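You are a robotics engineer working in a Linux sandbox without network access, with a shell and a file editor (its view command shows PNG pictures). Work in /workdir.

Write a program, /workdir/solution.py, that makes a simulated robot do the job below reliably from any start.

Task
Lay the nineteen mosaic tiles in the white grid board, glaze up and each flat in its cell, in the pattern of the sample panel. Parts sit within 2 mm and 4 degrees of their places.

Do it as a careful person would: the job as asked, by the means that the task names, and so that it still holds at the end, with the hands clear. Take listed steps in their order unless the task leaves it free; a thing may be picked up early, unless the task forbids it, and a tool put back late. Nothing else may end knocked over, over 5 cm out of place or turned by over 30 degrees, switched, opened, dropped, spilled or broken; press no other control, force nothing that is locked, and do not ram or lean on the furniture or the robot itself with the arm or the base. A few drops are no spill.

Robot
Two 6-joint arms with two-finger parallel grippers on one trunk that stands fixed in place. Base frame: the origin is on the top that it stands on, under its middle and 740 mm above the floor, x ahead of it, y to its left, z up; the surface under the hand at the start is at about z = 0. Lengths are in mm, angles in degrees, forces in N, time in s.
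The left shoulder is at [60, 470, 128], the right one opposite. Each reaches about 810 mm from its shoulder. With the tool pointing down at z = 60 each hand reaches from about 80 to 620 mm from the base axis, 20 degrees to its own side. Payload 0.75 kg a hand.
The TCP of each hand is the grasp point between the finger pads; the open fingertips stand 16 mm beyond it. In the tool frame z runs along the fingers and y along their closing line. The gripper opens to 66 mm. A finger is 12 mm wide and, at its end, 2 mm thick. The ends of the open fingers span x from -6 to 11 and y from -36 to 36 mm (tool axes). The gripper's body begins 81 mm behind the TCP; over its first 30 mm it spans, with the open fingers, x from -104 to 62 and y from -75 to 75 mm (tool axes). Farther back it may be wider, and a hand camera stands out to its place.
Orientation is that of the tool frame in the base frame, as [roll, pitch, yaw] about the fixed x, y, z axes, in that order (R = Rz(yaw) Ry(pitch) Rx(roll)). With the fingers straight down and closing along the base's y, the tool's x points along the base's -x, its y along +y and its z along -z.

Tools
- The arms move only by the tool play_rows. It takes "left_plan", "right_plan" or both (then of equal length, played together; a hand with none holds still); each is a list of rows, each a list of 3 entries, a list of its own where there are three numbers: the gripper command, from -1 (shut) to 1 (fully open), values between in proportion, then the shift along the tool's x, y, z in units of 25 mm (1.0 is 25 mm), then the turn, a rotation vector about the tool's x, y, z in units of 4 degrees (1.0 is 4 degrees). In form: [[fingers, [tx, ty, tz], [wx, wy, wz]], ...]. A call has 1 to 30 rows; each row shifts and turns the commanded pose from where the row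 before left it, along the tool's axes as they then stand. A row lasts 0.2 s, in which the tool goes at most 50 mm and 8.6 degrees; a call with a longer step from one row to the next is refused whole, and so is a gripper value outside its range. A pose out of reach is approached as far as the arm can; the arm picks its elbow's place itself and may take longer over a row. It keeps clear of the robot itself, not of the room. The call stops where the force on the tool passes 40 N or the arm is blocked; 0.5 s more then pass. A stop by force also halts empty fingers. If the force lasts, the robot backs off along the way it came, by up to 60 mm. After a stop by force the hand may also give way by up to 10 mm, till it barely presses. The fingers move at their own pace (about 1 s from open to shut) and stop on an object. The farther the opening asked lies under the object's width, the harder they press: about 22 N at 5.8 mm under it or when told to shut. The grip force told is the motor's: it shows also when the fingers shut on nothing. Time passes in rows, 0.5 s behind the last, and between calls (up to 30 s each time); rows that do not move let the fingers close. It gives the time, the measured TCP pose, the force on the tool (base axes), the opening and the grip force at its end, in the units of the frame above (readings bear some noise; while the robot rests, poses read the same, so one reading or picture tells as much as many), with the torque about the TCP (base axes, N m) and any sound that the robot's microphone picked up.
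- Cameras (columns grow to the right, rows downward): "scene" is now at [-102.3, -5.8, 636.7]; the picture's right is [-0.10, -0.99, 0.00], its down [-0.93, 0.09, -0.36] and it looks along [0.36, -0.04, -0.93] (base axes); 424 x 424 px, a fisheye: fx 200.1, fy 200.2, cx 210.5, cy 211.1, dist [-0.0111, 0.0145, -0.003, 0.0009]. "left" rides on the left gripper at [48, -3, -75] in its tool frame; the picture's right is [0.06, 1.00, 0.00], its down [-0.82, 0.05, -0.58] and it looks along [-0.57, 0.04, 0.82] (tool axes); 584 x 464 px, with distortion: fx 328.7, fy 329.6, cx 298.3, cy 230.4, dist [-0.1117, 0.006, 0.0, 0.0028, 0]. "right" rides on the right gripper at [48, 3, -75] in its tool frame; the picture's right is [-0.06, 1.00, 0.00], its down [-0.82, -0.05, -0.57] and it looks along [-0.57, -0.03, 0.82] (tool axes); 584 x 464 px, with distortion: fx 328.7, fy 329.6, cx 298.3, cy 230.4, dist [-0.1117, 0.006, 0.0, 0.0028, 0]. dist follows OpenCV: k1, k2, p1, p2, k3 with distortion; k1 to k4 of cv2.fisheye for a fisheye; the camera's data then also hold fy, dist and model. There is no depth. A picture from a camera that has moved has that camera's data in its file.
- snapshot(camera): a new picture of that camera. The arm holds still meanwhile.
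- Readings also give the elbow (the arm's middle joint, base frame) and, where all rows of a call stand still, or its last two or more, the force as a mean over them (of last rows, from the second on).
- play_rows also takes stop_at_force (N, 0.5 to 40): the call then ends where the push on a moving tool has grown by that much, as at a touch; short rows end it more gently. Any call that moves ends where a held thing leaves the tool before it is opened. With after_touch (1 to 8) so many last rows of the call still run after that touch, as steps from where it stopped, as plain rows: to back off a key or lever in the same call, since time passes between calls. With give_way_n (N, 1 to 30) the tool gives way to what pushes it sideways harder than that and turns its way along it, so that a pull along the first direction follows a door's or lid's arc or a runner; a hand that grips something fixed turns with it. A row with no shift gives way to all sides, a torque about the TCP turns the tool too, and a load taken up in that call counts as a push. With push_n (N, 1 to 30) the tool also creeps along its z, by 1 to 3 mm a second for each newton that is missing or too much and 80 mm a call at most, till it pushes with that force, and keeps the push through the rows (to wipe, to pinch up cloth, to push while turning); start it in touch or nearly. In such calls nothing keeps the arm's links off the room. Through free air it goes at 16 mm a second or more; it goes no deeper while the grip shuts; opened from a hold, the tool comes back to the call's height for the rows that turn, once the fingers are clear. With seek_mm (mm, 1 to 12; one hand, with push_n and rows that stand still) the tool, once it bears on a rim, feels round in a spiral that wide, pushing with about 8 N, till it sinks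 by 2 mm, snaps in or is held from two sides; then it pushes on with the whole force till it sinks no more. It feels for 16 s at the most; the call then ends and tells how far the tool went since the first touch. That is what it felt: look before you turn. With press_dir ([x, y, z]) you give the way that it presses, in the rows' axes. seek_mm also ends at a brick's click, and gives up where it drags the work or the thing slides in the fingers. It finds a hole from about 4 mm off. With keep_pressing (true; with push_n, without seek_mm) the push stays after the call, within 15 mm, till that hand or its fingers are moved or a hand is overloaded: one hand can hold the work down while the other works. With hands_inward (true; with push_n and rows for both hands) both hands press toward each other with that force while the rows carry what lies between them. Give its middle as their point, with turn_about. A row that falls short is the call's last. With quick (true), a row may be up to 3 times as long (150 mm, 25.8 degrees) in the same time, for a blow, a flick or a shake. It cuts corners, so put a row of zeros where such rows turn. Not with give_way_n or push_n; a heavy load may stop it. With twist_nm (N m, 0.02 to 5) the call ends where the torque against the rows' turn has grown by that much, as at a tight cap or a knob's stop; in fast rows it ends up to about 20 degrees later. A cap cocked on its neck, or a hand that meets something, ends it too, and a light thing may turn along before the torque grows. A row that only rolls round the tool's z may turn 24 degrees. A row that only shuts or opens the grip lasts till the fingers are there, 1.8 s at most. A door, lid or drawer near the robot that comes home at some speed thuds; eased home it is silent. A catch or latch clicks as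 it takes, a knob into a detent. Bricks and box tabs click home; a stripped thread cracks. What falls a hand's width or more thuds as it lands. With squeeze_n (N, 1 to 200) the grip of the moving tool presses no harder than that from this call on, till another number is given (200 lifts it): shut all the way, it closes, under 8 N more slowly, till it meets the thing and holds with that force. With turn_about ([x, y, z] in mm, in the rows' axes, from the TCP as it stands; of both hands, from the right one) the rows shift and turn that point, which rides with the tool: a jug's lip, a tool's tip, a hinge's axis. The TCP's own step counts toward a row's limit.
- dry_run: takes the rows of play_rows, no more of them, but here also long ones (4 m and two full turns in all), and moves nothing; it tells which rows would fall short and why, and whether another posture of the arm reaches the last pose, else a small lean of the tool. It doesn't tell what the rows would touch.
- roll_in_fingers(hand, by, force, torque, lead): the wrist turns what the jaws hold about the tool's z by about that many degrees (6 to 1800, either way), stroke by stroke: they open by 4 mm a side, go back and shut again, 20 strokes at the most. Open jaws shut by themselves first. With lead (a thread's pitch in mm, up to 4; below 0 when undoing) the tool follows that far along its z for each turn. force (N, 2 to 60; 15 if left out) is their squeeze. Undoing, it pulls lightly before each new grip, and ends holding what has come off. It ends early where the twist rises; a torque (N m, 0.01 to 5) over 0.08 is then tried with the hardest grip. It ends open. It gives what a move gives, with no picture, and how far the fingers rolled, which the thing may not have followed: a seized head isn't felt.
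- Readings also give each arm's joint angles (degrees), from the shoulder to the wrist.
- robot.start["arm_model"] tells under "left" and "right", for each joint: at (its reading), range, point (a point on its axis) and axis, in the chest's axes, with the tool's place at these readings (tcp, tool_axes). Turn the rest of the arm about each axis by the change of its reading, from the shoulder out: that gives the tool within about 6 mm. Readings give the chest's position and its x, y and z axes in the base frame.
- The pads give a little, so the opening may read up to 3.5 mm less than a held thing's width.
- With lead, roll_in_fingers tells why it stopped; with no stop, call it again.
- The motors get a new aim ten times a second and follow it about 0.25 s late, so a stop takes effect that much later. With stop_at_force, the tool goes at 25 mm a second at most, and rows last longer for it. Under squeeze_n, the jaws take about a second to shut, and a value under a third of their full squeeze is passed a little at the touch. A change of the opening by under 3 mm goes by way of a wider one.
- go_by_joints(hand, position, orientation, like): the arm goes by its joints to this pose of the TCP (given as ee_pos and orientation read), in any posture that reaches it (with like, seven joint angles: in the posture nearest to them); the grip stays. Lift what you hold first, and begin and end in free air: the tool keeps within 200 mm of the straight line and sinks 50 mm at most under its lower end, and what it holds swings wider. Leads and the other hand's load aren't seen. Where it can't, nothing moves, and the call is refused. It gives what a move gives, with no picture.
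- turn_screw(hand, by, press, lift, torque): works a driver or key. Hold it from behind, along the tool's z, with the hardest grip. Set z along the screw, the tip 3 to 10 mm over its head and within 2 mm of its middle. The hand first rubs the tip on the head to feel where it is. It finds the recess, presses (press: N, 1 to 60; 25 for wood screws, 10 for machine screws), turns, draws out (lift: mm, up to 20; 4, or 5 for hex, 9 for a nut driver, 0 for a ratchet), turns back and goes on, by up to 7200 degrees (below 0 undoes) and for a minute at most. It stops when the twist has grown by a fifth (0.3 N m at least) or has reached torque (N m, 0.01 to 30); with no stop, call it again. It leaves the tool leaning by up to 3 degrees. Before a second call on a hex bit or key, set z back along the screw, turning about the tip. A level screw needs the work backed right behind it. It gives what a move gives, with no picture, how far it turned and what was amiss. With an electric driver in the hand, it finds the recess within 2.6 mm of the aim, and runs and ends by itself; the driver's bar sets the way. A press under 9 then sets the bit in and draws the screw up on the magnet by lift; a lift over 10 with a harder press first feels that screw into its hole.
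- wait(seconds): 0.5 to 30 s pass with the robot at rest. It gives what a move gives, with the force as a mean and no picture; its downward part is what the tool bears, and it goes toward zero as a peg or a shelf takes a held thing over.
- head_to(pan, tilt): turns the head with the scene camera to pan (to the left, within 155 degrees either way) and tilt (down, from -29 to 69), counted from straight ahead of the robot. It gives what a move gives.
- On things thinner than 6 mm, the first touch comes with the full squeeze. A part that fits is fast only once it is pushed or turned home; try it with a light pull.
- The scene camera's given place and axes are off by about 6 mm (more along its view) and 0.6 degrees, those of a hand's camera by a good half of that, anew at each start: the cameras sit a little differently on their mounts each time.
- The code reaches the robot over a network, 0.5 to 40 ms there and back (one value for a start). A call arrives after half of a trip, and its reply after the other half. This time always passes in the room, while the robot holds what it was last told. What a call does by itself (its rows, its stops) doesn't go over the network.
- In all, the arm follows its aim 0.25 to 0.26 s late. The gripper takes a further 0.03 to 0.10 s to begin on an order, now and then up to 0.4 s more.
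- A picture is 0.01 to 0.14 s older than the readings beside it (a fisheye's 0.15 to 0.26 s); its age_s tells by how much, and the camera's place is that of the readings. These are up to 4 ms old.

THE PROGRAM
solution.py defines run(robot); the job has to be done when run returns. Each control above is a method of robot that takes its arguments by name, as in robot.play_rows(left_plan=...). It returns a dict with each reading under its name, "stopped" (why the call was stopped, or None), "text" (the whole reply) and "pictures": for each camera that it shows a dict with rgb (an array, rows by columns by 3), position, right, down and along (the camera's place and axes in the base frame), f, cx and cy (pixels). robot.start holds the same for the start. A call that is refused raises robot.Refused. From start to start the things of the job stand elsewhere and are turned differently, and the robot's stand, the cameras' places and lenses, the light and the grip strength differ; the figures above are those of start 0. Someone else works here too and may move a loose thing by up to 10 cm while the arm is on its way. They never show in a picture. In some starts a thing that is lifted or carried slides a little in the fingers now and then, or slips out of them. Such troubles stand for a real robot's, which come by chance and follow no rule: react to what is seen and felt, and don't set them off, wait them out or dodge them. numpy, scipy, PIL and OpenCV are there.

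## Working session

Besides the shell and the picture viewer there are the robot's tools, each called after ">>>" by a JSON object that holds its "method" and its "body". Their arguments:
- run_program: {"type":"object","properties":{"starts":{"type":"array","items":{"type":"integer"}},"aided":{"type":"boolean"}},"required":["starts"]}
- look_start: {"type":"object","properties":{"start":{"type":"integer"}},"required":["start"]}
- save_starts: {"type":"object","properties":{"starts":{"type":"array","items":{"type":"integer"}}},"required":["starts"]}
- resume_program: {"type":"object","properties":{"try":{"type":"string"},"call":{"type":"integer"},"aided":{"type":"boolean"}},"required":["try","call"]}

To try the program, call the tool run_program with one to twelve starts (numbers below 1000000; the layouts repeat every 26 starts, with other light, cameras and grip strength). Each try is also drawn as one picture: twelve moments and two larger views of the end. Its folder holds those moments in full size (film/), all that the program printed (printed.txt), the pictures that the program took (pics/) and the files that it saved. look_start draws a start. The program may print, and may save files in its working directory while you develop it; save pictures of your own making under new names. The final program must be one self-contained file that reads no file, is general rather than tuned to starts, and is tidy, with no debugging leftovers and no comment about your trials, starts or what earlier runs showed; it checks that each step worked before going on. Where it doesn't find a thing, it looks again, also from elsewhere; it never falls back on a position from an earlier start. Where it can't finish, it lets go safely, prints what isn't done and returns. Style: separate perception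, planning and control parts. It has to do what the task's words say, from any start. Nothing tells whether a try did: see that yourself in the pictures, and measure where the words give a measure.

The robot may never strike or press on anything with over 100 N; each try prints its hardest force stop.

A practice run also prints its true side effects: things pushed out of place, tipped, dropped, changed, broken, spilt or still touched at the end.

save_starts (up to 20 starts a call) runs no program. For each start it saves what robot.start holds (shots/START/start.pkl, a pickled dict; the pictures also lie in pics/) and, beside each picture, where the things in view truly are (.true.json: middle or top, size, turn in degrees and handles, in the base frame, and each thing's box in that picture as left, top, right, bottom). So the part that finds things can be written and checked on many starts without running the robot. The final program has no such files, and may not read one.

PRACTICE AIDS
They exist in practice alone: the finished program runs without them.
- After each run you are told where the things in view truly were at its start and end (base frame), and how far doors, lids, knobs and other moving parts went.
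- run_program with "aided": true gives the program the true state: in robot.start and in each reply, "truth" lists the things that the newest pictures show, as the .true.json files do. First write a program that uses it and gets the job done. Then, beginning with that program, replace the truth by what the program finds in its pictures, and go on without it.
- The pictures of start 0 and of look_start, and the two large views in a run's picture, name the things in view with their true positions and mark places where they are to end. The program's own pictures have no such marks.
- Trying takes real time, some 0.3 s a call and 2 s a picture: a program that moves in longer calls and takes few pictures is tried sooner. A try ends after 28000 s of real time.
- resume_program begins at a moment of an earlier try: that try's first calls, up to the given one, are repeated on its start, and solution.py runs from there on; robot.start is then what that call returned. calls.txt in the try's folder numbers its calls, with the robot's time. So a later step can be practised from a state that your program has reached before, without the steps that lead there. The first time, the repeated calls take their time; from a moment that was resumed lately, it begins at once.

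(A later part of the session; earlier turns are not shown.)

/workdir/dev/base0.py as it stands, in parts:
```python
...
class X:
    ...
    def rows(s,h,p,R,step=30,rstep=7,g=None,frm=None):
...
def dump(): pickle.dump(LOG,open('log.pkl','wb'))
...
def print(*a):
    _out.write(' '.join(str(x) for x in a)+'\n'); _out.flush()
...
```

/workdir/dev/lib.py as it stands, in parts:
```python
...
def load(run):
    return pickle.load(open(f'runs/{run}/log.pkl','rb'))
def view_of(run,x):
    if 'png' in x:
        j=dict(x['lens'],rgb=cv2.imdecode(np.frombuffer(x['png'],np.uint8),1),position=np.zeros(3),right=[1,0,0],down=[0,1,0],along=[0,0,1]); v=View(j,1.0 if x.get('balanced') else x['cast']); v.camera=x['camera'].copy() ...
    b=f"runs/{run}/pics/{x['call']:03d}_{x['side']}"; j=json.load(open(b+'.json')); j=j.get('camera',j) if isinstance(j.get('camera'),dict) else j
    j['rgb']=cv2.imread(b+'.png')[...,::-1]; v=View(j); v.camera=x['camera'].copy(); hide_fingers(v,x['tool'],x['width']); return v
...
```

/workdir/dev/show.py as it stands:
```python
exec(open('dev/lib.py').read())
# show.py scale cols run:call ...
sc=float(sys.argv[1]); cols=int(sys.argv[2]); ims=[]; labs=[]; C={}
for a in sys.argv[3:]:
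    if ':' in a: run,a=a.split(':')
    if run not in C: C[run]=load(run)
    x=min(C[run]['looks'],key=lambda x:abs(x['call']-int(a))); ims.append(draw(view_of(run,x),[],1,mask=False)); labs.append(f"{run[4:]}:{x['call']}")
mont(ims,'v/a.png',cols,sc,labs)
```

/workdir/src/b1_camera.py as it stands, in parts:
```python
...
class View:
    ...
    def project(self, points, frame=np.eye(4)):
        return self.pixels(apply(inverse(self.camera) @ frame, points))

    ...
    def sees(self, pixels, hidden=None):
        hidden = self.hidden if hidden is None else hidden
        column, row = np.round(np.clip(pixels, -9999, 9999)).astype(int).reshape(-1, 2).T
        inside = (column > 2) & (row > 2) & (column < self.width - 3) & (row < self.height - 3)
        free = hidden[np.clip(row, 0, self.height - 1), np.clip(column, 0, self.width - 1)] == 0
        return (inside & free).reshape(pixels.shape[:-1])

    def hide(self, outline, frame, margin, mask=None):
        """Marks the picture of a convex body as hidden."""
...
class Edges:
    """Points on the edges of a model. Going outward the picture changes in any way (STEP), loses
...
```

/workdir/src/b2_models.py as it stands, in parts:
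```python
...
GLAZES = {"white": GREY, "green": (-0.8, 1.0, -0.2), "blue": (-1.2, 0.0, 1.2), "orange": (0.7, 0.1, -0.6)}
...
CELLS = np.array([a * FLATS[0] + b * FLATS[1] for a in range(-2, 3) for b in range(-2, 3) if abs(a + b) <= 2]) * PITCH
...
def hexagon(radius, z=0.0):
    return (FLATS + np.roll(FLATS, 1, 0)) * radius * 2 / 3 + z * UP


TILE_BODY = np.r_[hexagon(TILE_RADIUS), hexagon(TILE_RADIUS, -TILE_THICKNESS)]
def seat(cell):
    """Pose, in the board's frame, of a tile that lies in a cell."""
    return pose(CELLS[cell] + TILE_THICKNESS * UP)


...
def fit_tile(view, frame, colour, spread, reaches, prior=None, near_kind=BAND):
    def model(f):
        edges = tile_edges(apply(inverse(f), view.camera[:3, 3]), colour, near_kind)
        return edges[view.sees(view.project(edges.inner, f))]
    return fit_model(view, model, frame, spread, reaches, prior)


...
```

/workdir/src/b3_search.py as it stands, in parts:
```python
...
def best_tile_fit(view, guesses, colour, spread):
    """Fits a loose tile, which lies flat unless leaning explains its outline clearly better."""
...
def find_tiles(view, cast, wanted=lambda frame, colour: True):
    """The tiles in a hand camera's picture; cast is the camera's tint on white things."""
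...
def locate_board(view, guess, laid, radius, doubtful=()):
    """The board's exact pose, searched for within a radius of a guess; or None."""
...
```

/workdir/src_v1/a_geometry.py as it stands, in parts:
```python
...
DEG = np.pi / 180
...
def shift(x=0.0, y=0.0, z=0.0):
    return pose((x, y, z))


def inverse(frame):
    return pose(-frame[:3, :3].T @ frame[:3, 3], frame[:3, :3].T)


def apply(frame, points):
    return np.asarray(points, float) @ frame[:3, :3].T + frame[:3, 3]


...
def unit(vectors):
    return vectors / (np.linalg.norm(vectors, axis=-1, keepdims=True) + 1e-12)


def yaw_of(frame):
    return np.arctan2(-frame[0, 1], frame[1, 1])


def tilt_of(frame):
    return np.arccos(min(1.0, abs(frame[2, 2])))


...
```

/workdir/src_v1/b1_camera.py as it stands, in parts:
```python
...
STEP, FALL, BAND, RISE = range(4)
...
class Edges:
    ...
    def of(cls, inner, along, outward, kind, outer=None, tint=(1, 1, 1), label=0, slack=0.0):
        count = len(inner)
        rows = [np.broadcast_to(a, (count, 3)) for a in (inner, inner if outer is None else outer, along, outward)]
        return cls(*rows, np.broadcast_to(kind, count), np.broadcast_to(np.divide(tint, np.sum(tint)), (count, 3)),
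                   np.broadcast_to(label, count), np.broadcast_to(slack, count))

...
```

View /workdir/runs/011_start20/film.png

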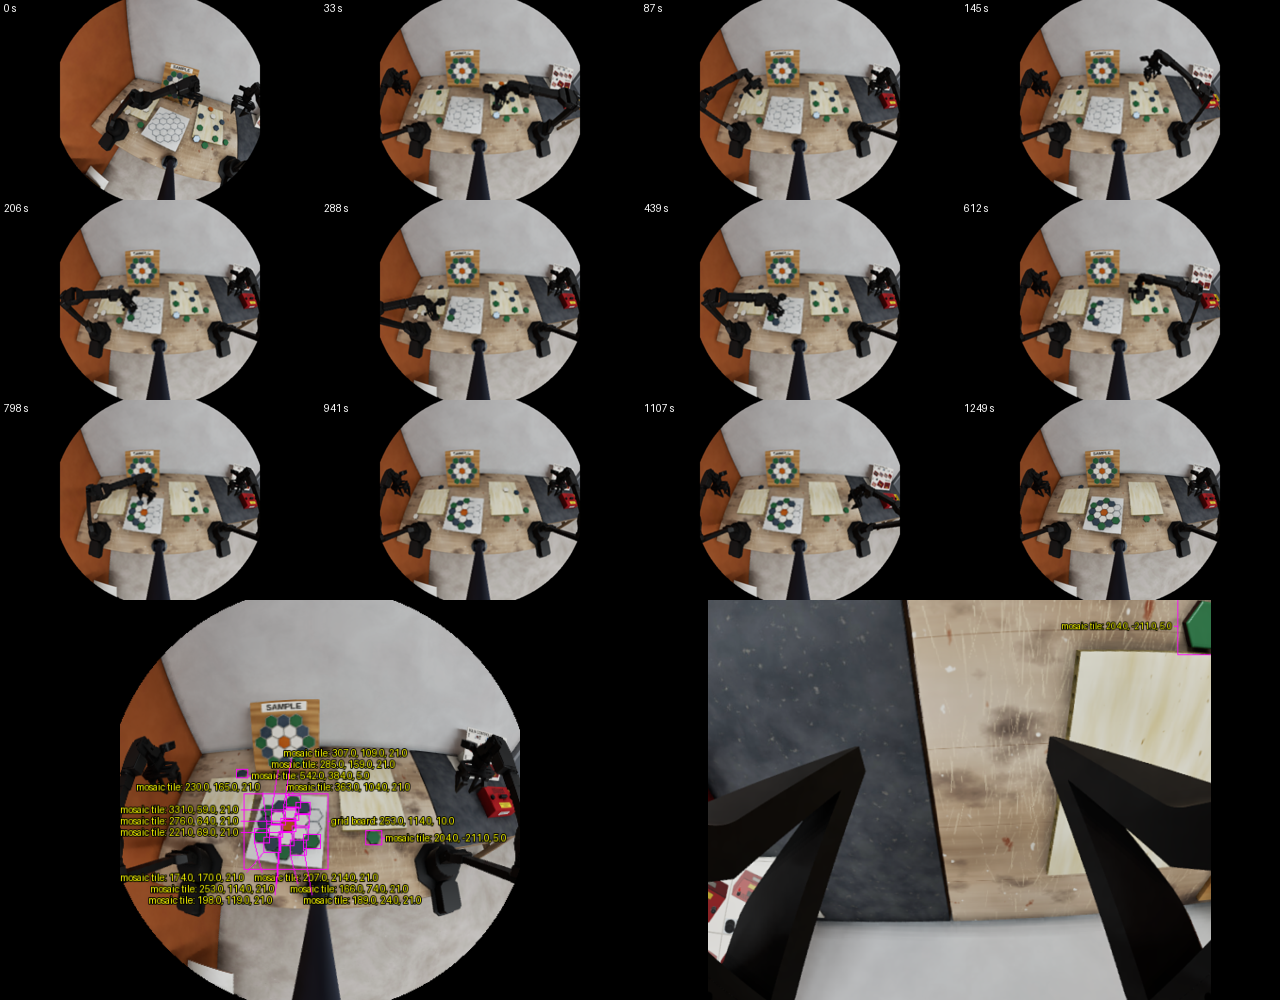

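```bash
cd /workdir && for s in 20 3; do echo == $s; grep -E '^\[[0-9]+\] (MOVE|RELEASE|SEATING|SETBACK|TEXT|END|REFUSED|CRASH)' runs/011_start$s/out.txt | cut -c1-170 | head -90; done
```

```text
== 20
[56] MOVE 0 left green [465.8 372.7  20.4] tilt 0 pitch 0 cell 16 cost -0.5
[75] RELEASE [ 0.1 -0.5  0.4 -0.2 -0.6 -0. ]
[80] SEATING 16 green [0.1 0.8 0. ] [ 0.  -0.   0.4] true [207.0, 215.0, 21.0] tilt 0
[80] MOVE 1 left blue [438.2 578.2   6.5] tilt 0 pitch 0 cell 12 cost 0.6
[94] RELEASE [-0.6  0.2  0.  -0.1  0.   0. ]
[99] SEATING 12 blue [-0.2  1.4  2.8] [-4.8 -0.9 -0.4] true [207.0, 215.0, 21.0] tilt 0
[107] SEATING 12 blue [-0.4 -1.4  4.2] [ 1.6 -0.9 -0.1] true [207.0, 215.0, 21.0] tilt 0
[115] SEATING 12 blue [-2.8 -0.3  2.5] [-2.8  0.2 -0.3] true [207.0, 215.0, 21.0] tilt 0
[123] SEATING 12 blue [-0.   1.4  2.8] [-3.8 -0.5 -0.3] true [207.0, 215.0, 21.0] tilt 0
[123] SETBACK a tile doesn't lie flat in its cell
[123] MOVE 1 left blue [264.9 211.6  29.1] tilt 18 pitch 0 cell 12 cost 0.5
[145] RELEASE [-0.6  0.2 -0.4 -0.1 -0.5 -0. ]
[150] SEATING 12 blue [ 0.6 -0.4 -0. ] [ 0.  -0.  -0.2] true [207.0, 214.0, 21.0] tilt 0
[150] MOVE 2 left green [189.3 313.6   8.3] tilt 0 pitch 0 cell 7 cost 1.4
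[196] RELEASE [-0.7 -0.  -0.2 -0.1 -1.3 -0. ]
[201] SEATING 7 green [ 0.1 -0.1  0.1] [ 0.   0.  -0.5] true [207.0, 214.0, 21.0] tilt 0
[201] MOVE 3 left blue [ 233.  -128.3   19.8] tilt 31 pitch 10 cell 17 cost 2.6
[203] MOVE 3 left blue [543.6 379.2  11.8] tilt 1 pitch 20 cell 17 cost 3.0
[215] SETBACK the fingers don't get down beside a tile
[216] MOVE 3 left blue [ 234.3 -129.8   17.7] tilt 23 pitch 20 cell 17 cost 3.8
[269] RELEASE [-0.6  0.7  0.2 -1.9 -1.2 -0.2]
[274] SEATING 17 blue [-0.5 -0.3  0.1] [ 0.  0. -0.] true [174.0, 170.0, 21.0] tilt 0
[274] MOVE 4 left white [556.4 519.3  16.3] tilt 0 pitch 0 cell 13 cost -0.3
[312] RELEASE [-0.8  0.2 -0.3 -0.5  0.3  0.1]
[317] SEATING 13 white [-0.5 -0.2  0. ] [-0.   0.   0.4] true [230.0, 165.0, 21.0] tilt 0
[317] MOVE 5 left white [339.2 334.   28.5] tilt 1 pitch 0 cell 8 cost -0.2
[360] RELEASE [-0.5  0.1 -0.3  0.5 -1.   0.2]
[365] SEATING 8 white [-0.   0.1  0. ] [-0.   0.  -0.3] true [285.0, 159.0, 21.0] tilt 0
[365] MOVE 6 right blue [ 455.1 -127.5   21.4] tilt 1 pitch 0 cell None cost 7.8
[384] RELEASE [ 0.1 -0.3  0.2 -0.1 -0.2  0.3]
[388] MOVE 6 left blue [368.6  -7.   24.7] tilt 1 pitch 0 cell 3 cost 0.4
[418] RELEASE [ 0.1  0.8 -0.3 -0.6  1.2  0.1]
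[423] SEATING 3 blue [-0.8  0.5 -0. ] [-0.  -0.  -0.1] true [285.0, 159.0, 21.0] tilt 0
[423] MOVE 7 right green [ 336.1 -135.5   21.4] tilt 0 pitch -10 cell 18 cost 1.5
[443] RELEASE [ 0.5 -0.2  0.2  0.3  0.6  0. ]
[451] SEATING 18 green [ 0.3  0.5 -0. ] [ 0.   0.  -0.2] true [174.0, 170.0, 21.0] tilt 0
[451] MOVE 8 left white [246.5 470.8  21.9] tilt 13 pitch 0 cell 14 cost -0.2
[488] RELEASE [-0.6  0.2  1.  -0.  -0.3  0. ]
[493] SEATING 14 white [-0.2 -0.1 -0. ] [-0.  -0.   0.4] true [198.0, 119.0, 21.0] tilt 0
[493] MOVE 9 right orange [ 572.4 -217.4   21.7] tilt 0 pitch 20 cell 9 cost 3.3
[521] RELEASE [ 0.5 -0.2  0.7  0.2 -0.2  0.1]
[529] SEATING 9 orange [-0.1 -0.1  0. ] [-0.   0.   0.5] true [253.0, 114.0, 21.0] tilt 0
[529] MOVE 10 left white [337.2 597.1  15.8] tilt 0 pitch 0 cell 4 cost 0.1
[556] RELEASE [ 0.8 -0.   1.1  0.9  1.5 -0. ]
[561] SEATING 4 white [0.2 2.9 2.9] [ 0.3  1.3 -0.1] true [308.0, 106.0, 24.0] tilt 6
[571] SEATING 4 white [0.9 0.  0. ] [-0.   0.  -0.1] true [307.0, 109.0, 21.0] tilt 0
[571] MOVE 11 right green [ 277.7 -284.4   21.9] tilt 0 pitch 20 cell 0 cost 4.0
[602] RELEASE [ 0.5 -0.5 -0.5  0.7 -0.3  0.3]
[610] SEATING 0 green [-0.9  0.2  0. ] [0.  0.  0.1] true [363.0, 104.0, 21.0] tilt 0
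[610] MOVE 12 right blue [ 380.8 -283.8   23.4] tilt 0 pitch 0 cell 15 cost 0.7
[644] RELEASE [-0.7 -0.  -0.2 -1.6 -0.6  0.1]
[652] SEATING 15 blue [-0.6 -2.   3.7] [1.4 1.  0. ] true [166.0, 75.0, 21.0] tilt 0
[660] SEATING 15 blue [ 1.  -0.2  2.6] [-0.3  1.1 -0.7] true [166.0, 74.0, 21.0] tilt 0
[668] SEATING 15 blue [-0.   0.3  0. ] [ 0.  -0.  -0.2] true [166.0, 74.0, 21.0] tilt 0
[668] MOVE 13 right white [ 491.1 -246.5   25.7] tilt 0 pitch 0 cell 10 cost 1.3
[693] RELEASE [-0.   0.  -0.2  0.3  0.3 -0.2]
[698] SEATING 10 white [0.1 0.1 0.1] [-0.1  0.  -0.2] true [221.0, 69.0, 21.0] tilt 0
[698] MOVE 14 left white [218.7 554.5  20. ] tilt 46 pitch 20 cell 5 cost 4.5
[703] MOVE 14 left white [217.9 559.4   9.1] tilt 1 pitch 10 cell 5 cost 1.1
[729] RELEASE [ 0.2  0.6 -0.5 -0.2  0.3  0.1]
[734] SEATING 5 white [ 0.1 -0.3  0.1] [-0.   0.   0.3] true [276.0, 64.0, 21.0] tilt 0
[734] MOVE 15 right blue [ 459.  -345.    24.8] tilt 0 pitch -10 cell 1 cost 2.2
[755] RELEASE [-0.2 -0.4 -0.1 -0.2  0.1  0.2]
[760] SEATING 1 blue [-2.7  1.3  3. ] [-1.7  2.6  0.1] true [333.0, 57.0, 24.0] tilt 6
[769] SEATING 1 blue [-0.3  2.3  2. ] [-4.5  1.3  0.5] true [331.0, 58.0, 21.0] tilt 0
[778] SEATING 1 blue [-0.2  0.7  0.1] [-0. -0.  0.] true [331.0, 59.0, 21.0] tilt 0
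[778] MOVE 16 right green [ 279.  -400.9   10.7] tilt 0 pitch 0 cell 11 cost 1.4
[797] RELEASE [-0.3 -0.   0.2 -0.6  0.1 -0.2]
[802] SEATING 11 green [ 0.4 -0.2 -0. ] [0.  0.  1.3] true [189.0, 24.0, 21.0] tilt 0
[802] MOVE 17 left blue [548.2 380.9   9.7] tilt 0 pitch 10 cell 6 cost 17.0
[816] SETBACK the fingers don't get down beside a tile
[817] MOVE 17 left blue [548.1 381.   10.2] tilt 1 pitch 10 cell 6 cost 26.9
[830] SETBACK the fingers don't get down beside a tile
[831] MOVE 17 left blue [548.2 380.9   9.8] tilt 1 pitch 10 cell 6 cost 37.0
[842] SETBACK the fingers don't get down beside a tile
[843] MOVE 17 left blue [548.  381.2  10.4] tilt 1 pitch 10 cell 6 cost 46.8
[854] SETBACK the fingers don't get down beside a tile
[855] MOVE 17 left blue [548.1 381.   10.2] tilt 1 pitch 10 cell 6 cost 56.9
[866] SETBACK the fingers don't get down beside a tile
[867] MOVE 17 left blue [547.9 381.   10.4] tilt 1 pitch 10 cell 6 cost 66.9
[878] SETBACK the fingers don't get down beside a tile
[879] MOVE 17 left blue [548.2 381.2  10. ] tilt 1 pitch 10 cell 6 cost 76.9
[890] SETBACK the fingers don't get down beside a tile
[891] MOVE 17 left blue [548.7 381.   10.3] tilt 1 pitch 10 cell 6 cost 86.9
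[902] SETBACK the fingers don't get down beside a tile
[905] END 17 1314 s real 108 s cpu
== 3
[64] MOVE 0 left white [300.4 -29.3  23. ] tilt 0 pitch 0 cell 14 cost 0.1
[69] SETBACK a tile is no longer where it was
[75] MOVE 0 left green [400.9 288.4  22.3] tilt 0 pitch 0 cell 18 cost -0.7
[79] SETBACK a tile can't be made out from close by
[80] MOVE 0 left green [402.4 291.3  23.7] tilt 1 pitch 10 cell 18 cost 1.8
[83] SETBACK a tile is no longer where it was
[83] MOVE 0 left green [362.1 338.4  24.5] tilt 1 pitch 0 cell 18 cost -0.8
[102] RELEASE [-0.4  0.6  0.1  1.  -0.5  0.2]
[107] SEATING 18 green [-0.9 -0.5  0. ] [-0.   0.  -0.6] true [272.0, 304.0, 20.0] tilt 0
[107] MOVE 1 left blue [369.9 411.4  24.4] tilt 0 pitch 0 cell 17 cost -1.0
[133] RELEASE [ 0.   0.6  0.1  0.7  0.2 -0.1]
[138] SEATING 17 blue [2.1 0.  7. ] [0.6 0.1 0.3] true [272.0, 304.0, 20.0] tilt 0
[147] SEATING 17 blue [-1.3 -0.1 -0. ] [-0.  -0.  -0.7] true [272.0, 304.0, 20.0] tilt 0
[156] SEATING 17 blue [2.  0.2 7.1] [-0.4  0.   0.1] true [272.0, 304.0, 20.0] tilt 0
[164] SEATING 17 blue [0.9 2.1 3.1] [-2.3  0.3  0.1] true [272.0, 304.0, 20.0] tilt 0
[164] SETBACK a tile doesn't lie flat in its cell
[164] MOVE 1 left blue [348.3 166.5  29.4] tilt 10 pitch 0 cell 17 cost 0.0
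[227] SETBACK a tile doesn't come to rest over its place
[237] RELEASE [ 0.3  0.5 -0.3  0.3  0.1 -0.1]
[242] SEATING 17 blue [-1.6 -0.8 -0.7] [-0.3 -0.4  0.2] true [272.0, 304.0, 20.0] tilt 0
[251] SEATING 17 blue [-0.6 -0.3  0.1] [-0.   0.   0.1] true [272.0, 304.0, 20.0] tilt 0
[251] MOVE 2 left blue [465.3 524.6  19.3] tilt 27 pitch 20 cell 15 cost 0.8
[269] RELEASE [0.4 0.4 0.6 0.5 0.6 0. ]
[274] SEATING 15 blue [0.8 2.6 5.2] [-1.9 -0.4  0.5] true [253.0, 165.0, 24.0] tilt 5
[283] SEATING 15 blue [-0.2  0.7 -0.1] [ 0.  -0.  -0.5] true [254.0, 163.0, 21.0] tilt 0
[283] MOVE 3 left green [ 152.  -147.6    6.7] tilt 0 pitch 20 cell 16 cost 5.3
[294] SETBACK the fingers don't get down beside a tile
[295] MOVE 3 left green [489.  326.4   8.3] tilt 1 pitch 20 cell 16 cost 6.8
[298] MOVE 3 left green [490.7 327.7  10.2] tilt 0 pitch 20 cell 16 cost 4.9
[372] SETBACK a tile doesn't come to rest over its place
[409] RELEASE [ 0.5  0.9  0.8 -0.2 -2.   0. ]
[414] SEATING 16 green [-1.6  0.2  2.1] [-1.4 -2.4 -0.1] true [397.0, 137.0, 21.0] tilt 0
[423] SEATING 16 green [ 0.5 -0.2 -0.1] [-0. -0.  0.] true [397.0, 138.0, 21.0] tilt 0
[423] MOVE 4 left white [348.7 495.5  24.4] tilt 0 pitch 0 cell 14 cost -0.6
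[467] RELEASE [0.1 0.3 0.5 0.2 1.2 0.2]
[472] SEATING 14 white [-0.1  0.1  0. ] [-0.  -0.  -0.8] true [302.0, 137.0, 21.0] tilt 0
[472] MOVE 5 right green [ 500.6 -144.5   19.8] tilt 1 pitch 20 cell 11 cost 3.6
[497] RELEASE [ 0.5 -0.  -0.6  0.9 -0.1 -0.1]
[505] SEATING 11 green [-0.8 -0.3  0. ] [-0.   0.  -1.4] true [254.0, 164.0, 21.0] tilt 0
[505] MOVE 6 left white [268.9 305.9  25.6] tilt 0 pitch 0 cell 13 cost -0.1
[571] SETBACK a tile doesn't come to rest over its place
[597] RELEASE [ 0.2  0.2 -0.2 -2.  -0.1 -0. ]
[602] SEATING 13 white [ 0.   0.5 -0. ] [ 0.  -0.   0.2] true [350.0, 110.0, 21.0] tilt 0
[602] MOVE 7 left white [201.9 426.2  30.3] tilt 1 pitch 10 cell 10 cost 1.0
[615] SETBACK the fingers don't get down beside a tile
[616] MOVE 7 left white [512.5 414.4  12.2] tilt 0 pitch 10 cell 10 cost 1.1
[640] RELEASE [0.1 0.8 0.7 0.  0.3 0. ]
[645] SEATING 10 white [-0.4  1.3  0.1] [-0.   0.  -2.7] true [253.0, 108.0, 24.0] tilt 5
[653] SEATING 10 white [-0.7 -0.3 -0. ] [ 0. -0.  0.] true [255.0, 108.0, 21.0] tilt 0
[653] MOVE 8 right blue [ 327.3 -135.6   24.1] tilt 21 pitch -20 cell 12 cost 3.9
[672] RELEASE [-0.3 -0.3 -0.6  0.5 -0.3  0. ]
[680] SEATING 12 blue [-1.9 -1.  -0.3] [-0.8 -1.9 -0.2] true [399.0, 82.0, 21.0] tilt 0
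[690] SEATING 12 blue [-0.8 -0.6 -0.1] [ 0.  -0.   0.1] true [398.0, 83.0, 21.0] tilt 0
[690] MOVE 9 right orange [ 508.8 -338.1   25.8] tilt 1 pitch -10 cell 9 cost 2.2
[726] RELEASE [-0.3 -0.1  0.1  0.4  0.1 -0.1]
[734] SEATING 9 orange [-0.6 -0.4  0.1] [-0.   0.  -0.2] true [303.0, 81.0, 21.0] tilt 0
[734] MOVE 10 right blue [ 287.  -218.5   23.3] tilt 0 pitch 0 cell 6 cost 1.1
[755] RELEASE [-0.3 -0.1  0.7 -0.3 -1.   0. ]
[763] SEATING 6 blue [-0.6 -0.8  0.1] [-0.   0.  -0.3] true [207.0, 80.0, 21.0] tilt 0
[763] MOVE 11 left white [279.3 588.8  13.4] tilt 1 pitch 0 cell 8 cost 1.1
[797] RELEASE [-0.3  1.  -0.3  0.4 -0.3 -0. ]
[802] SEATING 8 white [-0.4  0.3 -0. ] [-0.  -0.  -0.5] true [351.0, 54.0, 21.0] tilt 0
[802] MOVE 12 right white [ 447.  -249.3   25.5] tilt 0 pitch 0 cell 5 cost 1.2
[836] RELEASE [-0.2  0.9  0.2  0.1  0.1  0.1]
[841] SEATING 5 white [-0.   0.1  0.1] [-0.1 -0.1 -1.4] true [255.0, 53.0, 21.0] tilt 0
[841] MOVE 13 right green [ 399.7 -394.3    6.5] tilt 0 pitch -10 cell 7 cost 3.6
[857] RELEASE [ 0.3  0.8 -0.1 -0.3 -0.   0. ]
[862] SEATING 7 green [-2.1  0.9  3.4] [2.  3.9 0.9] true [397.0, 24.0, 24.0] tilt 6
[872] SEATING 7 green [ 0.2 -0.  -0.1] [ 0.1 -0.1 -0.1] true [399.0, 28.0, 21.0] tilt 0
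[872] MOVE 14 left white [202.2 425.6  25.2] tilt 0 pitch 20 cell 4 cost 7.5
[877] TEXT left hand out of reach, approached as far as the arm can: row 4 (row 4: the arm would meet the robot's body; short by 10.0 mm and 0.0 degrees) | left joints al
[881] TEXT left hand out of reach, approached as far as the arm can: row 1 (row 1: the arm would meet the robot's body; short by 3.0 mm and 0.0 degrees) | left joints all
[885] SETBACK the fingers don't get down beside a tile
[886] MOVE 14 left white [202.5 428.1  25.4] tilt 0 pitch 10 cell 4 cost 13.0
[899] SETBACK the fingers don't get down beside a tile
[900] MOVE 14 left white [202.4 425.9  25.1] tilt 0 pitch 20 cell 4 cost 19.5
[910] SETBACK the left arm fell short of its aim
[911] MOVE 14 left white [202.7 428.   25.7] tilt 0 pitch 10 cell 4 cost 25.0
[930] RELEASE [-0.1  0.7  0.5  0.1 -0.5  0. ]
[935] SEATING 4 white [-0.2  0.2 -0. ] [ 0.  -0.   0.2] true [303.0, 26.0, 21.0] tilt 0
[935] MOVE 15 right green [ 151.8 -148.3    9.2] tilt 0 pitch 0 cell 2 cost 3.3
[953] RELEASE [-0.4  0.3  0.3  0.3 -0.  -0.1]
[958] SEATING 2 green [-0.1 -0.3 -0. ] [-0.  -0.   0.1] true [208.0, 25.0, 21.0] tilt 0
[958] MOVE 16 right blue [ 277.4 -307.    26.8] tilt 12 pitch 0 cell 3 cost 1.7
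[1007] RELEASE [-0.1  0.3 -0.1  0.2 -0.6 -0.1]
[1012] SEATING 3 blue [ 0.2  0.1 -0. ] [-0.  -0.  -0.3] true [351.0, -1.0, 21.0] tilt 0
[1012] MOVE 17 right blue [ 286.7 -409.7    9.5] tilt 0 pitch 0 cell 1 cost 2.7
[1032] RELEASE [-0.4  0.1 -0.7 -0.4  0.3  0.1]
[1037] SEATING 1 blue [-0.8 -0.   4.6] [ 0.8  0.7 -0.1] true [303.0, 26.0, 21.0] tilt 0
[1046] SEATING 1 blue [-0.8  0.1  4.7] [ 1.6  1.1 -0.5] true [303.0, 26.0, 21.0] tilt 0
```

```bash
cd /workdir && diff src_v1/b1_camera.py src/b1_camera.py; diff src_v1/b2_models.py src/b2_models.py; diff src_v1/b3_search.py src/b3_search.py; cat dev/t27.py dev/t29.py
```

```text
8c8
<     """A picture with its lens and the pose of its camera."""
---
>     """A picture with its lens and the pose of its camera; cast is the camera's tint on white things."""
10,11c10,11
<     def __init__(self, picture):
<         self.rgb = np.ascontiguousarray(picture["rgb"], dtype=np.float32)
---
>     def __init__(self, picture, cast=1.0):
>         self.rgb = np.ascontiguousarray(np.divide(picture["rgb"], cast), dtype=np.float32)
77a78
> GREY = (1 / 3, 1 / 3, 1 / 3)
82,83c83,84
<     """Points on the edges of a model. Going outward the picture changes in any way (STEP), turns
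<     darker (FALL) or brighter (RISE), or is dark from the inner to the outer point (BAND)."""
---
>     """Points on the edges of a model. Going outward the picture changes in any way (STEP), loses
>     a tint (FALL), turns brighter (RISE), or lacks the tint from the inner to the outer point (BAND)."""
94c95
<     def of(cls, inner, along, outward, kind, outer=None, tint=(1, 1, 1), label=0, slack=0.0):
---
>     def of(cls, inner, along, outward, kind, outer=None, tint=GREY, label=0, slack=0.0):
97c98
<         return cls(*rows, np.broadcast_to(kind, count), np.broadcast_to(np.divide(tint, np.sum(tint)), (count, 3)),
---
>         return cls(*rows, np.broadcast_to(kind, count), np.broadcast_to(tint, (count, 3)),
145c146
<     fall = -np.sum(change * edges.tint[:, None], 2) / (np.sum(level * edges.tint[:, None], 2) + 30)
---
>     fall = -np.sum(change * edges.tint[:, None], 2) / (level.mean(2) + 30)
16c16
< GLAZES = {"white": (1, 1, 1), "green": (0.2, 1, 0.4), "blue": (0.1, 0.5, 1), "orange": (1, 0.4, 0.1)}
---
> GLAZES = {"white": GREY, "green": (-0.8, 1.0, -0.2), "blue": (-1.2, 0.0, 1.2), "orange": (0.7, 0.1, -0.6)}
20c20
< BOARD_FLOOR = 17.5
---
> BOARD_FLOOR = 16.0
67,68c67,69
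< def tile_edges(eye, colour, count=7, free_sides=True, slack=0.0):
<     """The outline of a tile's glaze as seen from a point in the tile's frame."""
---
> def tile_edges(eye, colour, near_kind, count=7, slack=0.0):
>     """The outline of a tile as seen from a point in its frame. A brown side that faces the eye shows
>     as a BAND on the table, by its foot (RISE) in the air, and by its top (FALL) in the board."""
72c73
<     place = np.tile(np.linspace(-11, 11, count), 6)[:, None] * along
---
>     rim = np.tile(np.linspace(-11, 11, count), 6)[:, None] * along + normal * TILE_RADIUS
75,77c76,80
<     inner = place + normal * (TILE_RADIUS - GLAZE_ROUNDING * (1 - np.cos(slant))) + UP * (GLAZE_ROUNDING * np.sin(slant) - GLAZE_DEPTH)
<     foot = place + normal * TILE_RADIUS - UP * TILE_THICKNESS
<     kind = np.where(beyond > 0.06 * eye[2], BAND if free_sides else FALL, STEP)
---
>     top = rim - normal * GLAZE_ROUNDING * (1 - np.cos(slant)) + UP * (GLAZE_ROUNDING * np.sin(slant) - GLAZE_DEPTH)
>     foot = rim - UP * TILE_THICKNESS
>     inner = np.where(beyond[:, None] > 0, foot, top) if near_kind == RISE else top
>     far_kind = FALL if near_kind == FALL and colour != "white" else STEP
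>     kind = np.where(beyond > 0.06 * eye[2], near_kind, far_kind)
113c116
<         rim = tile_edges(eye - seat(cell)[:3, 3], colour, 4, False, 0.35).moved(seat(cell))
---
>         rim = tile_edges(eye - seat(cell)[:3, 3], colour, FALL, 4, 0.35).moved(seat(cell))
124c127
< def fit_tile(view, frame, colour, spread, reaches, prior=None, free_sides=True):
---
> def fit_tile(view, frame, colour, spread, reaches, prior=None, near_kind=BAND):
126c129
<         edges = tile_edges(apply(inverse(f), view.camera[:3, 3]), colour, free_sides=free_sides)
---
>         edges = tile_edges(apply(inverse(f), view.camera[:3, 3]), colour, near_kind)
207,208c207,209
< def fit_held(view, tool, held, colour):
<     """Pose of the tile in the fingers, which square it up but let it slide and swing; or None."""
---
> def fit_held(view, tool, held, colour, settled):
>     """Pose of the tile in the fingers, which square it up but let it slide and swing; or None.
>     A settled pose is kept unless the picture shows that the tile has moved."""
211c212
<         return fit_tile(view, start, colour, [3, 3, 3, 0.1, 0.1, 0.04], reaches)
---
>         return fit_tile(view, start, colour, [3, 3, 3, 0.1, 0.1, 0.04], reaches, near_kind=RISE)
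212a214,218
>     if settled:
>         fit = fit_tile(view, tool @ held, colour, [0.15] * 3 + [0.003] * 3, (3, 3), near_kind=RISE)
>         trace('held kept', round(fit.score, 2), difference(fit.frame, tool @ held)[:3])
>         if fit.score > 0.66 and np.linalg.norm(difference(fit.frame, tool @ held)[:3]) < 0.35:
>             return held
260c266
<     """The pose of a tile relative to its seat in a cell, and how well the picture bears that out."""
---
>     """The pose of a tile relative to its seat, in a picture from above; None if no tile is near it."""
262,265c268,280
<     fits = [fit_tile(view, place @ pose(start), colour, [3, 3, 1.5, 0.05, 0.05, 0.05], (7, 4, 3, 3), place, False)
<             for start in (np.zeros(3), *(3 * FLATS + 1.5 * UP))]
<     fit = max(fits, key=lambda fit: fit.score + 0.03 * (fit is fits[0]))
<     return inverse(place) @ fit.frame, fit.score if len(fit.edges) > 30 else 0.0
---
>     fit = fit_tile(view, place, colour, [2, 2, 0.2, 0.004, 0.004, 0.05], (4, 3, 3), place, FALL)
>     trace('seat fit', cell, colour, round(fit.score, 2), (inverse(place) @ fit.frame)[:3, 3])
>     if fit.score < 0.9:
>         rivals = [fit_tile(view, place @ pose(start), colour, [4, 4, 2, 0.06, 0.06, 0.1], (7, 4, 3, 3), near_kind=FALL)
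>                   for start in 3 * FLATS + 2 * UP]
>         rival = max(rivals, key=lambda fit: fit.score)
>         trace('seat rival', round(rival.score, 2), (inverse(place) @ rival.frame)[:3, 3], rotation_vector(inverse(place) @ rival.frame) / DEG)
>         fit = rival if rival.score > fit.score + 0.1 else fit
>     return inverse(place) @ fit.frame if fit.score > 0.55 and len(fit.edges) > 30 else None
> 
> 
> def is_seated(offset, play):
>     return np.linalg.norm(offset[:3, 3]) < play and np.linalg.norm(rotation_vector(offset)) < 3 * DEG
exec(open('dev/lib.py').read())
# dataset of seating looks with truth
D=[]
for run in sys.argv[1:]:
    for x in load(run)['looks']:
        if 'seating' in x:
            cell,colour,off,board=x['seating']; B=[t for t in x['truth'] if t['name']=='grid board']; p=(board@seat(cell))[:3,3]
            T=[t for t in x['truth'] if t['name']=='mosaic tile']; t=min(T,key=lambda t:np.linalg.norm(p[:2]-t['centre'][:2]))
            ok=np.linalg.norm(p[:2]-t['centre'][:2])<22
            x['true']=(t['centre'][2],t['tilt']) if ok else None; x['run']=run; x['truth']=None; D.append(x)
pickle.dump(D,open('dev/seat.pkl','wb'))
print(Counter((x['seating'][1],x['true'],x['seating'][2] is not None and is_seated(x['seating'][2],1.1)) for x in D))
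exec(open('dev/lib.py').read())
D=pickle.load(open('dev/seat.pkl','rb')); last=None
rows=[]
for x in D:
    cell,colour,off,board=x['seating']; v=view_of(0,x); place=board@seat(cell)
    f=fit_tile(v,place,colour,[2,2,.2,.004,.004,.05],(7,4,3,3),place,FALL); o=inverse(place)@f.frame
    g=fit_tile(v,f.frame,colour,[4,4,4,.15,.15,.1],(5,3,3),None,FALL); p=inverse(place)@g.frame
    eye=apply(inverse(place),v.camera[:3,3]); sl=np.arccos(unit(eye)[2])/DEG
    rows.append((colour,np.hypot(*o[:2,3]),f"{x['run'][9:]}:{x['call']} {x['true']} sl {sl:.0f} | {np.hypot(*o[:2,3]):.2f} {f.score:.2f} | {p[:3,3].round(1)} t {tilt_of(p)/DEG:.1f} {g.score:.2f}",x['true'],p,f.score))
for c in GLAZES:
    R=sorted([r for r in rows if r[0]==c],key=lambda r:r[1]); S=[r for r in R if r[1]<.9]
    print(c,len(S),'seated: score',np.percentile([r[5] for r in S],[0,10,50]),'free z',np.mean([r[4][2,3] for r in S]).round(2),np.std([r[4][2,3] for r in S]).round(2),'tilt',np.percentile([tilt_of(r[4])/DEG for r in S],[50,90,100]))
    for r in R:
        if r[1]>=.9 or (r[3] and r[3][1]>1): print('  ',r[2])
```

```bash
cd /workdir && cat > dev/t31.py <<'EOF'
exec(open('dev/lib.py').read())
# find_tiles with chroma or brightness tints against truth
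CH=dict(GLAZES); BR={k:np.divide(v,np.sum(v)) for k,v in {"white": (1, 1, 1), "green": (0.2, 1, 0.4), "blue": (0.1, 0.5, 1), "orange": (1, 0.4, 0.1)}.items()}
run=sys.argv[1]; L=load(run); res={'ch':[], 'br':[]}
X=[x for x in L['looks'] if x['truth'] and x['opening']>60 and 'seating' not in x and any(n[0] in('near','aim') for n in x['notes'])][:30]
for x in X:
    v=view_of(run,x); T=[t for t in x['truth'] if t['name']=='mosaic tile']
    if not T: continue
    for key,G in (('ch',CH),('br',BR)):
        GLAZES.update(G)
        for t in find_tiles(v,np.ones(3),lambda f,c: np.linalg.norm(apply(x['board'],CELLS)[:,:2]-f[:2,3],axis=1).min()>40 and np.linalg.norm(f[:3,3]-v.camera[:3,3])<260):
            c=(t.frame@shift(z=-5.25))[:3,3]; b=min(T,key=lambda b:np.linalg.norm(c-b['centre']))
            res[key].append((t.colour,*(c-b['centre']),tilt_of(t.frame)/DEG-b['tilt'],best_tile_fit(v,[t.frame],t.colour,1).score))
for key,R in res.items():
    for c in CH:
        A=np.array([r[1:] for r in R if r[0]==c])
        if len(A):
            ok=np.linalg.norm(A[:,:2],axis=1)<15
            print(run,key,c,len(A),ok.sum(),'mean',A[ok].mean(0),'sd',A[ok].std(0))
EOF
(for r in 011_start20 011_start1; do python3 dev/t31.py $r; done > /tmp/a.txt &  for r in 011_start3 011_start7; do python3 dev/t31.py $r; done > /tmp/b.txt; wait); cat /tmp/a.txt /tmp/b.txt | grep -v white
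```

```text
011_start20 ch green 6 2 mean [ 5.53 -0.72 -1.11  1.15  0.94] sd [0.05 0.04 0.27 0.52 0.  ]
011_start20 ch blue 14 8 mean [ 5.67 -0.09 -2.42 -1.7   0.88] sd [1.82 2.04 3.53 2.78 0.06]
011_start20 ch orange 2 2 mean [ 5.61  0.05 -0.98  0.31  0.98] sd [0.25 0.26 0.33 0.09 0.  ]
011_start20 br green 7 2 mean [ 5.5  -0.8  -1.23  1.15  0.94] sd [0.06 0.14 0.39 0.39 0.01]
011_start20 br blue 14 8 mean [ 6.03 -0.47 -3.04 -1.96  0.91] sd [1.55 1.83 2.56 3.1  0.03]
011_start20 br orange 2 2 mean [ 5.61  0.05 -0.98  0.31  0.98] sd [0.25 0.26 0.33 0.09 0.  ]
011_start1 ch green 10 8 mean [-2.12  4.22 -0.82  0.82  0.92] sd [2.23 0.74 0.67 0.11 0.04]
011_start1 ch blue 5 2 mean [-4.76  0.07 -0.85 -0.81  0.77] sd [0.13 0.5  0.62 8.59 0.14]
011_start1 br green 10 8 mean [-2.05  4.27 -0.93  0.72  0.92] sd [2.19 0.79 0.59 0.08 0.04]
011_start1 br blue 4 1 mean [-4.87  0.61 -1.45  6.82  0.91] sd [0. 0. 0. 0. 0.]
011_start1 br orange 1 0 mean [nan nan nan nan nan] sd [nan nan nan nan nan]
011_start3 ch green 12 7 mean [-0.54  0.27 -0.7   0.37  0.95] sd [0.49 0.65 0.68 0.17 0.02]
011_start3 ch blue 9 6 mean [ 0.51  0.62 -0.19  0.12  0.96] sd [0.42 0.65 0.39 0.83 0.03]
011_start3 ch orange 2 2 mean [ 0.86  2.06 -0.54  1.22  0.96] sd [0.06 0.57 0.7  0.57 0.  ]
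011_start3 br green 11 6 mean [-0.28  0.13 -0.66  0.34  0.94] sd [0.25 0.73 0.75 0.15 0.03]
011_start3 br blue 10 6 mean [ 0.59  0.6  -0.44 -0.54  0.95] sd [0.49 0.63 0.57 2.05 0.03]
011_start3 br orange 2 2 mean [ 0.86  2.05 -0.55  1.23  0.96] sd [0.05 0.57 0.71 0.57 0.  ]
011_start7 ch green 13 6 mean [-3.45  1.47 -1.32  2.46  0.94] sd [1.2  0.56 1.92 7.41 0.04]
011_start7 ch blue 16 6 mean [-2.66  1.35 -2.29  0.18  0.96] sd [1.34 0.42 1.78 0.09 0.03]
011_start7 ch orange 2 2 mean [-1.82  2.42 -5.9   0.21  0.96] sd [0.18 0.12 0.3  0.13 0.  ]
011_start7 br green 13 6 mean [-3.46  1.48 -1.33  2.47  0.94] sd [1.18 0.55 1.93 7.4  0.04]
011_start7 br blue 19 6 mean [-2.67  1.35 -2.29  0.18  0.96] sd [1.33 0.41 1.78 0.09 0.03]
011_start7 br orange 2 2 mean [-1.82  2.4  -5.91  0.24  0.96] sd [0.19 0.09 0.32 0.08 0.  ]/workdir/dev/t31.py:19: RuntimeWarning: Mean of empty slice.
  print(run,key,c,len(A),ok.sum(),'mean',A[ok].mean(0),'sd',A[ok].std(0))
numpy/_core/_methods.py:136: RuntimeWarning: invalid value encountered in divide
  ret = um.true_divide(
numpy/_core/_methods.py:222: RuntimeWarning: Degrees of freedom <= 0 for slice
  ret = _var(a, axis=axis, dtype=dtype, out=out, ddof=ddof,
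numpy/_core/_methods.py:180: RuntimeWarning: invalid value encountered in divide
  arrmean = um.true_divide(arrmean, div, out=arrmean,
numpy/_core/_methods.py:211: RuntimeWarning: invalid value encountered in divide
  ret = um.true_divide(
```

```bash
cd /workdir && python3 - <<'EOF'
import re
p='src/b2_models.py'; s=open(p).read()
s=s.replace('''GLAZES = {"white": GREY, "green": (-0.8, 1.0, -0.2), "blue": (-1.2, 0.0, 1.2), "orange": (0.7, 0.1, -0.6)}''',
'''GLAZES = {"white": GREY, "green": (0.12, 0.62, 0.26), "blue": (0.06, 0.33, 0.61), "orange": (0.6, 0.35, 0.05)}''')
s=s.replace('''    far_kind = FALL if near_kind == FALL and colour != "white" else STEP
    kind = np.where(beyond > 0.06 * eye[2], near_kind, far_kind)
    return Edges.of(inner, along, normal, kind, foot, GLAZES[colour], side, slack)
''','''    far_kind, tint = STEP, GLAZES[colour]
    if near_kind == FALL and colour != "white":
        far_kind, tint = FALL, 1.4 * unit(np.subtract(tint, GREY))
    return Edges.of(inner, along, normal, np.where(beyond > 0.06 * eye[2], near_kind, far_kind), foot, tint, side, slack)
''')
open(p,'w').write(s)
EOF
cat > dev/t32.py <<'EOF'
exec(open('dev/lib.py').read())
# offsets of laid tiles versus view slope
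run=sys.argv[1]; L=load(run); rows=[]; last=None
for x in L['looks']:
    if not x['laid'] or not any(n[0]=='board' for n in x['notes']): continue
    key=(len(x['laid']),np.round(x['camera'][:3,3]/15).tolist())
    if key==last: continue
    last=key
    v=view_of(run,x)
    if 'held' in x: v.hide(TILE_BODY,x['tool']@x['held'],4)
    doubt=[x['seating'][0]] if 'seating' in x else []
    fit=locate_board(v,x['board'],x['laid'],10,doubt)
    if fit is None: print('none',x['call']); continue
    for cell,colour in x['laid'].items():
        place=fit.frame@seat(cell); eye=apply(inverse(place),v.camera[:3,3])
        if np.linalg.norm(eye)>260 or v.sees(v.project(hexagon(27),place)).sum()<6: continue
        f=fit_tile(v,place,colour,[2,2,.1,.004,.004,.05],(7,4,3,3),place,FALL); o=inverse(place)@f.frame
        rows.append(dict(run=run,call=x['call'],cell=cell,colour=colour,eye=eye,off=o[:3,3],yaw=yaw_of(o),score=f.score,n=len(f.edges),fresh=cell in doubt,bscore=fit.score,nlaid=len(x['laid'])))
pickle.dump(rows,open(f'/tmp/disp_{run}.pkl','wb')); print(run,len(rows))
EOF
(for r in 011_start20 011_start1; do python3 dev/t32.py $r; done > /tmp/a.txt &  for r in 011_start3 011_start7; do python3 dev/t32.py $r; done > /tmp/b.txt; wait); cat /tmp/a.txt /tmp/b.txt
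cat > dev/t33.py <<'EOF'
exec(open('dev/lib.py').read())
R=[r for f in sorted(glob.glob('/tmp/disp_*.pkl')) for r in pickle.load(open(f,'rb'))]
for run in sorted({r['run'] for r in R}):
  for c in GLAZES:
    Z=[];S=[]
    for cell in range(19):
        Q=[r for r in R if r['run']==run and r['colour']==c and r['cell']==cell and not r['fresh'] and r['score']>.55 and np.hypot(*r['eye'][:2])/r['eye'][2]<float(sys.argv[1])]
        S+=[r['score'] for r in Q]
        for a,b in itertools.combinations(Q,2):
            sa,sb=(-r['eye'][:2]/r['eye'][2] for r in(a,b)); d=sa-sb
            if np.linalg.norm(d)>float(sys.argv[2]):
                z=(a['off']-b['off'])[:2]@d/(d@d); o=(a['off'][:2]-z*sa+b['off'][:2]-z*sb)/2
                Z.append((z,np.linalg.norm(o)))
    if Z: Z=np.array(Z); print(run,c,len(Z),'z',Z[:,0].mean().round(2),Z[:,0].std().round(2),np.percentile(Z[:,0],[0,100]),'xy',np.percentile(Z[:,1],[50,90,100]),'score',np.percentile(S,[0,10,50]))
EOF
python3 dev/t33.py 0.9 0.65
```

```text
011_start20 68
011_start1 45
011_start3 87
011_start7 27
011_start20 white 1 z -0.1 0.0 [-0.1 -0.1] xy [0.36 0.36 0.36] score [0.72 0.78 0.86]
011_start3 blue 2 z -0.14 0.1 [-0.25 -0.04] xy [0.3  0.32 0.32] score [0.78 0.8  0.86]
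011_start3 orange 2 z -0.13 0.13 [-0.27  0.  ] xy [0.56 0.59 0.6 ] score [0.9  0.91 0.94]
```

```bash
cd /workdir && python3 dev/t33.py 1.3 0.45; python3 - <<'EOF'
exec(open('dev/lib.py').read())
R=[r for f in sorted(glob.glob('/tmp/disp_*.pkl')) for r in pickle.load(open(f,'rb'))]
for c in GLAZES:
    for lo,hi in ((0,.3),(.3,.6),(.6,1),(1,2)):
        Q=[r for r in R if r['colour']==c and not r['fresh'] and lo<=np.hypot(*r['eye'][:2])/r['eye'][2]<hi]
        if Q: print(c,lo,len(Q),'off',np.percentile([np.hypot(*r['off'][:2]) for r in Q],[50,90,100]),'along view',np.mean([-r['off'][:2]@unit(r['eye'][:2]) for r in Q]).round(2),'score',np.percentile([r['score'] for r in Q],[0,10,50]))
EOF
```

```text
011_start20 white 11 z -0.1 0.11 [-0.25  0.16] xy [0.34 0.4  0.49] score [0.72 0.81 0.86]
011_start20 blue 1 z -0.48 0.0 [-0.48 -0.48] xy [0.66 0.66 0.66] score [0.74 0.75 0.78]
011_start3 white 2 z -0.05 0.26 [-0.31  0.21] xy [0.45 0.71 0.78] score [0.85 0.86 0.87]
011_start3 green 1 z 0.14 0.0 [0.14 0.14] xy [0.35 0.35 0.35] score [0.89 0.91 0.96]
011_start3 blue 2 z -0.14 0.1 [-0.25 -0.04] xy [0.3  0.32 0.32] score [0.78 0.78 0.81]
011_start3 orange 3 z -0.09 0.12 [-0.27  0.  ] xy [0.51 0.58 0.6 ] score [0.9  0.91 0.94]
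011_start7 blue 2 z -0.31 0.46 [-0.77  0.16] xy [0.7  0.82 0.85] score [0.78 0.79 0.83]
white 0 2 off [0.32 0.35 0.36] along view 0.28 score [0.89 0.89 0.91]
white 0.3 6 off [0.37 0.61 0.68] along view -0.11 score [0.72 0.77 0.85]
white 0.6 15 off [0.39 0.66 0.7 ] along view -0.1 score [0.76 0.77 0.86]
white 1 19 off [0.4  0.56 0.63] along view -0.23 score [0.84 0.86 0.89]
green 0 1 off [0.46 0.46 0.46] along view -0.17 score [0.94 0.94 0.94]
green 0.3 5 off [0.19 0.56 0.78] along view -0.08 score [0.95 0.95 0.96]
green 0.6 4 off [0.26 0.37 0.41] along view 0.17 score [0.89 0.91 0.97]
green 1 15 off [0.28 0.83 0.93] along view -0.16 score [0.88 0.9  0.92]
blue 0.3 4 off [0.39 0.58 0.63] along view -0.08 score [0.74 0.75 0.78]
blue 0.6 5 off [0.41 0.63 0.67] along view -0.22 score [0.83 0.83 0.86]
blue 1 38 off [0.59 0.97 1.03] along view -0.36 score [0.59 0.65 0.75]
orange 0 1 off [0.49 0.49 0.49] along view -0.43 score [0.99 0.99 0.99]
orange 0.6 3 off [0.53 0.77 0.82] along view -0.12 score [0.87 0.88 0.9 ]
orange 1 3 off [0.5  0.54 0.55] along view -0.04 score [0.92 0.92 0.94]
```

```bash
cd /workdir && for s in 1 3 7 20; do grep -B7 "don't get down" runs/011_start$s/out.txt | grep -E 'near|settled|SETBACK' | cut -c1-120 | head -9 | sed "s/^/$s /"; done; rm -f v/a.png; python3 dev/show.py 0.7 3 011_start20:206 208 011_start3:285 287 604 606
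```

```text
1 [1074]   near [ 1.   1.1 17.2] 0.5 [486.2 354.4  10.7]
1 [1081]   settled 6 8.63 [-3.6  0.6 -6.   0.3  1.7 -0.6]
1 [1081] SETBACK the fingers don't get down beside a tile
3 [287]   near [-0.7 -3.6 20.6] 0.2 [ 151.8 -148.3    9.2]
3 [294]   settled 6 6.35 [-0.2  2.1 -4.4  1.7  0.5 -0.4]
3 [294] SETBACK the fingers don't get down beside a tile
3 [606]   near [-4.5  4.3  7.3] 0.4 [202.3 426.1  25. ]
3 [608]   near [ 2.5  0.5 12.9] 0.3 [202.2 425.6  25.2]
3 [615]   settled 6 4.02 [ 2.6 -0.2  2.8 -0.3 -0.7 -0.1]
3 [615] SETBACK the fingers don't get down beside a tile
3 [878]   near [-0.8 -1.2 19.1] 0.2 [202.5 428.1  25.4]
3 [885]   settled 6 9.75 [ 0.8  1.5 -6.8 -0.3 -0.9 -0.2]
20 [208]   near [ 2.4  0.8 17.1] 0.4 [548.2 380.9   9.7]
20 [215]   settled 6 7.94 [-2.9 -0.6 -5.6  0.2  1.7 -1.6]
20 [215] SETBACK the fingers don't get down beside a tile
20 [809]   near [-0.5  0.6 11.9] 1.1 [548.1 381.   10.2]
20 [816]   settled 6 4.14 [-1.2 -2.  -2.9  0.7  0.8 -0.5]
20 [816] SETBACK the fingers don't get down beside a tile
20 [821]   near [-1.4  5.4  9.7] 0.7 [548.1 380.4   9.3]
20 [823]   near [-1.4 -1.6 11.9] 0.7 [548.2 380.9   9.8]
20 [830]   settled 6 17.29 [  0.3   0.4 -12.1   1.2   0.7   0.5]
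```

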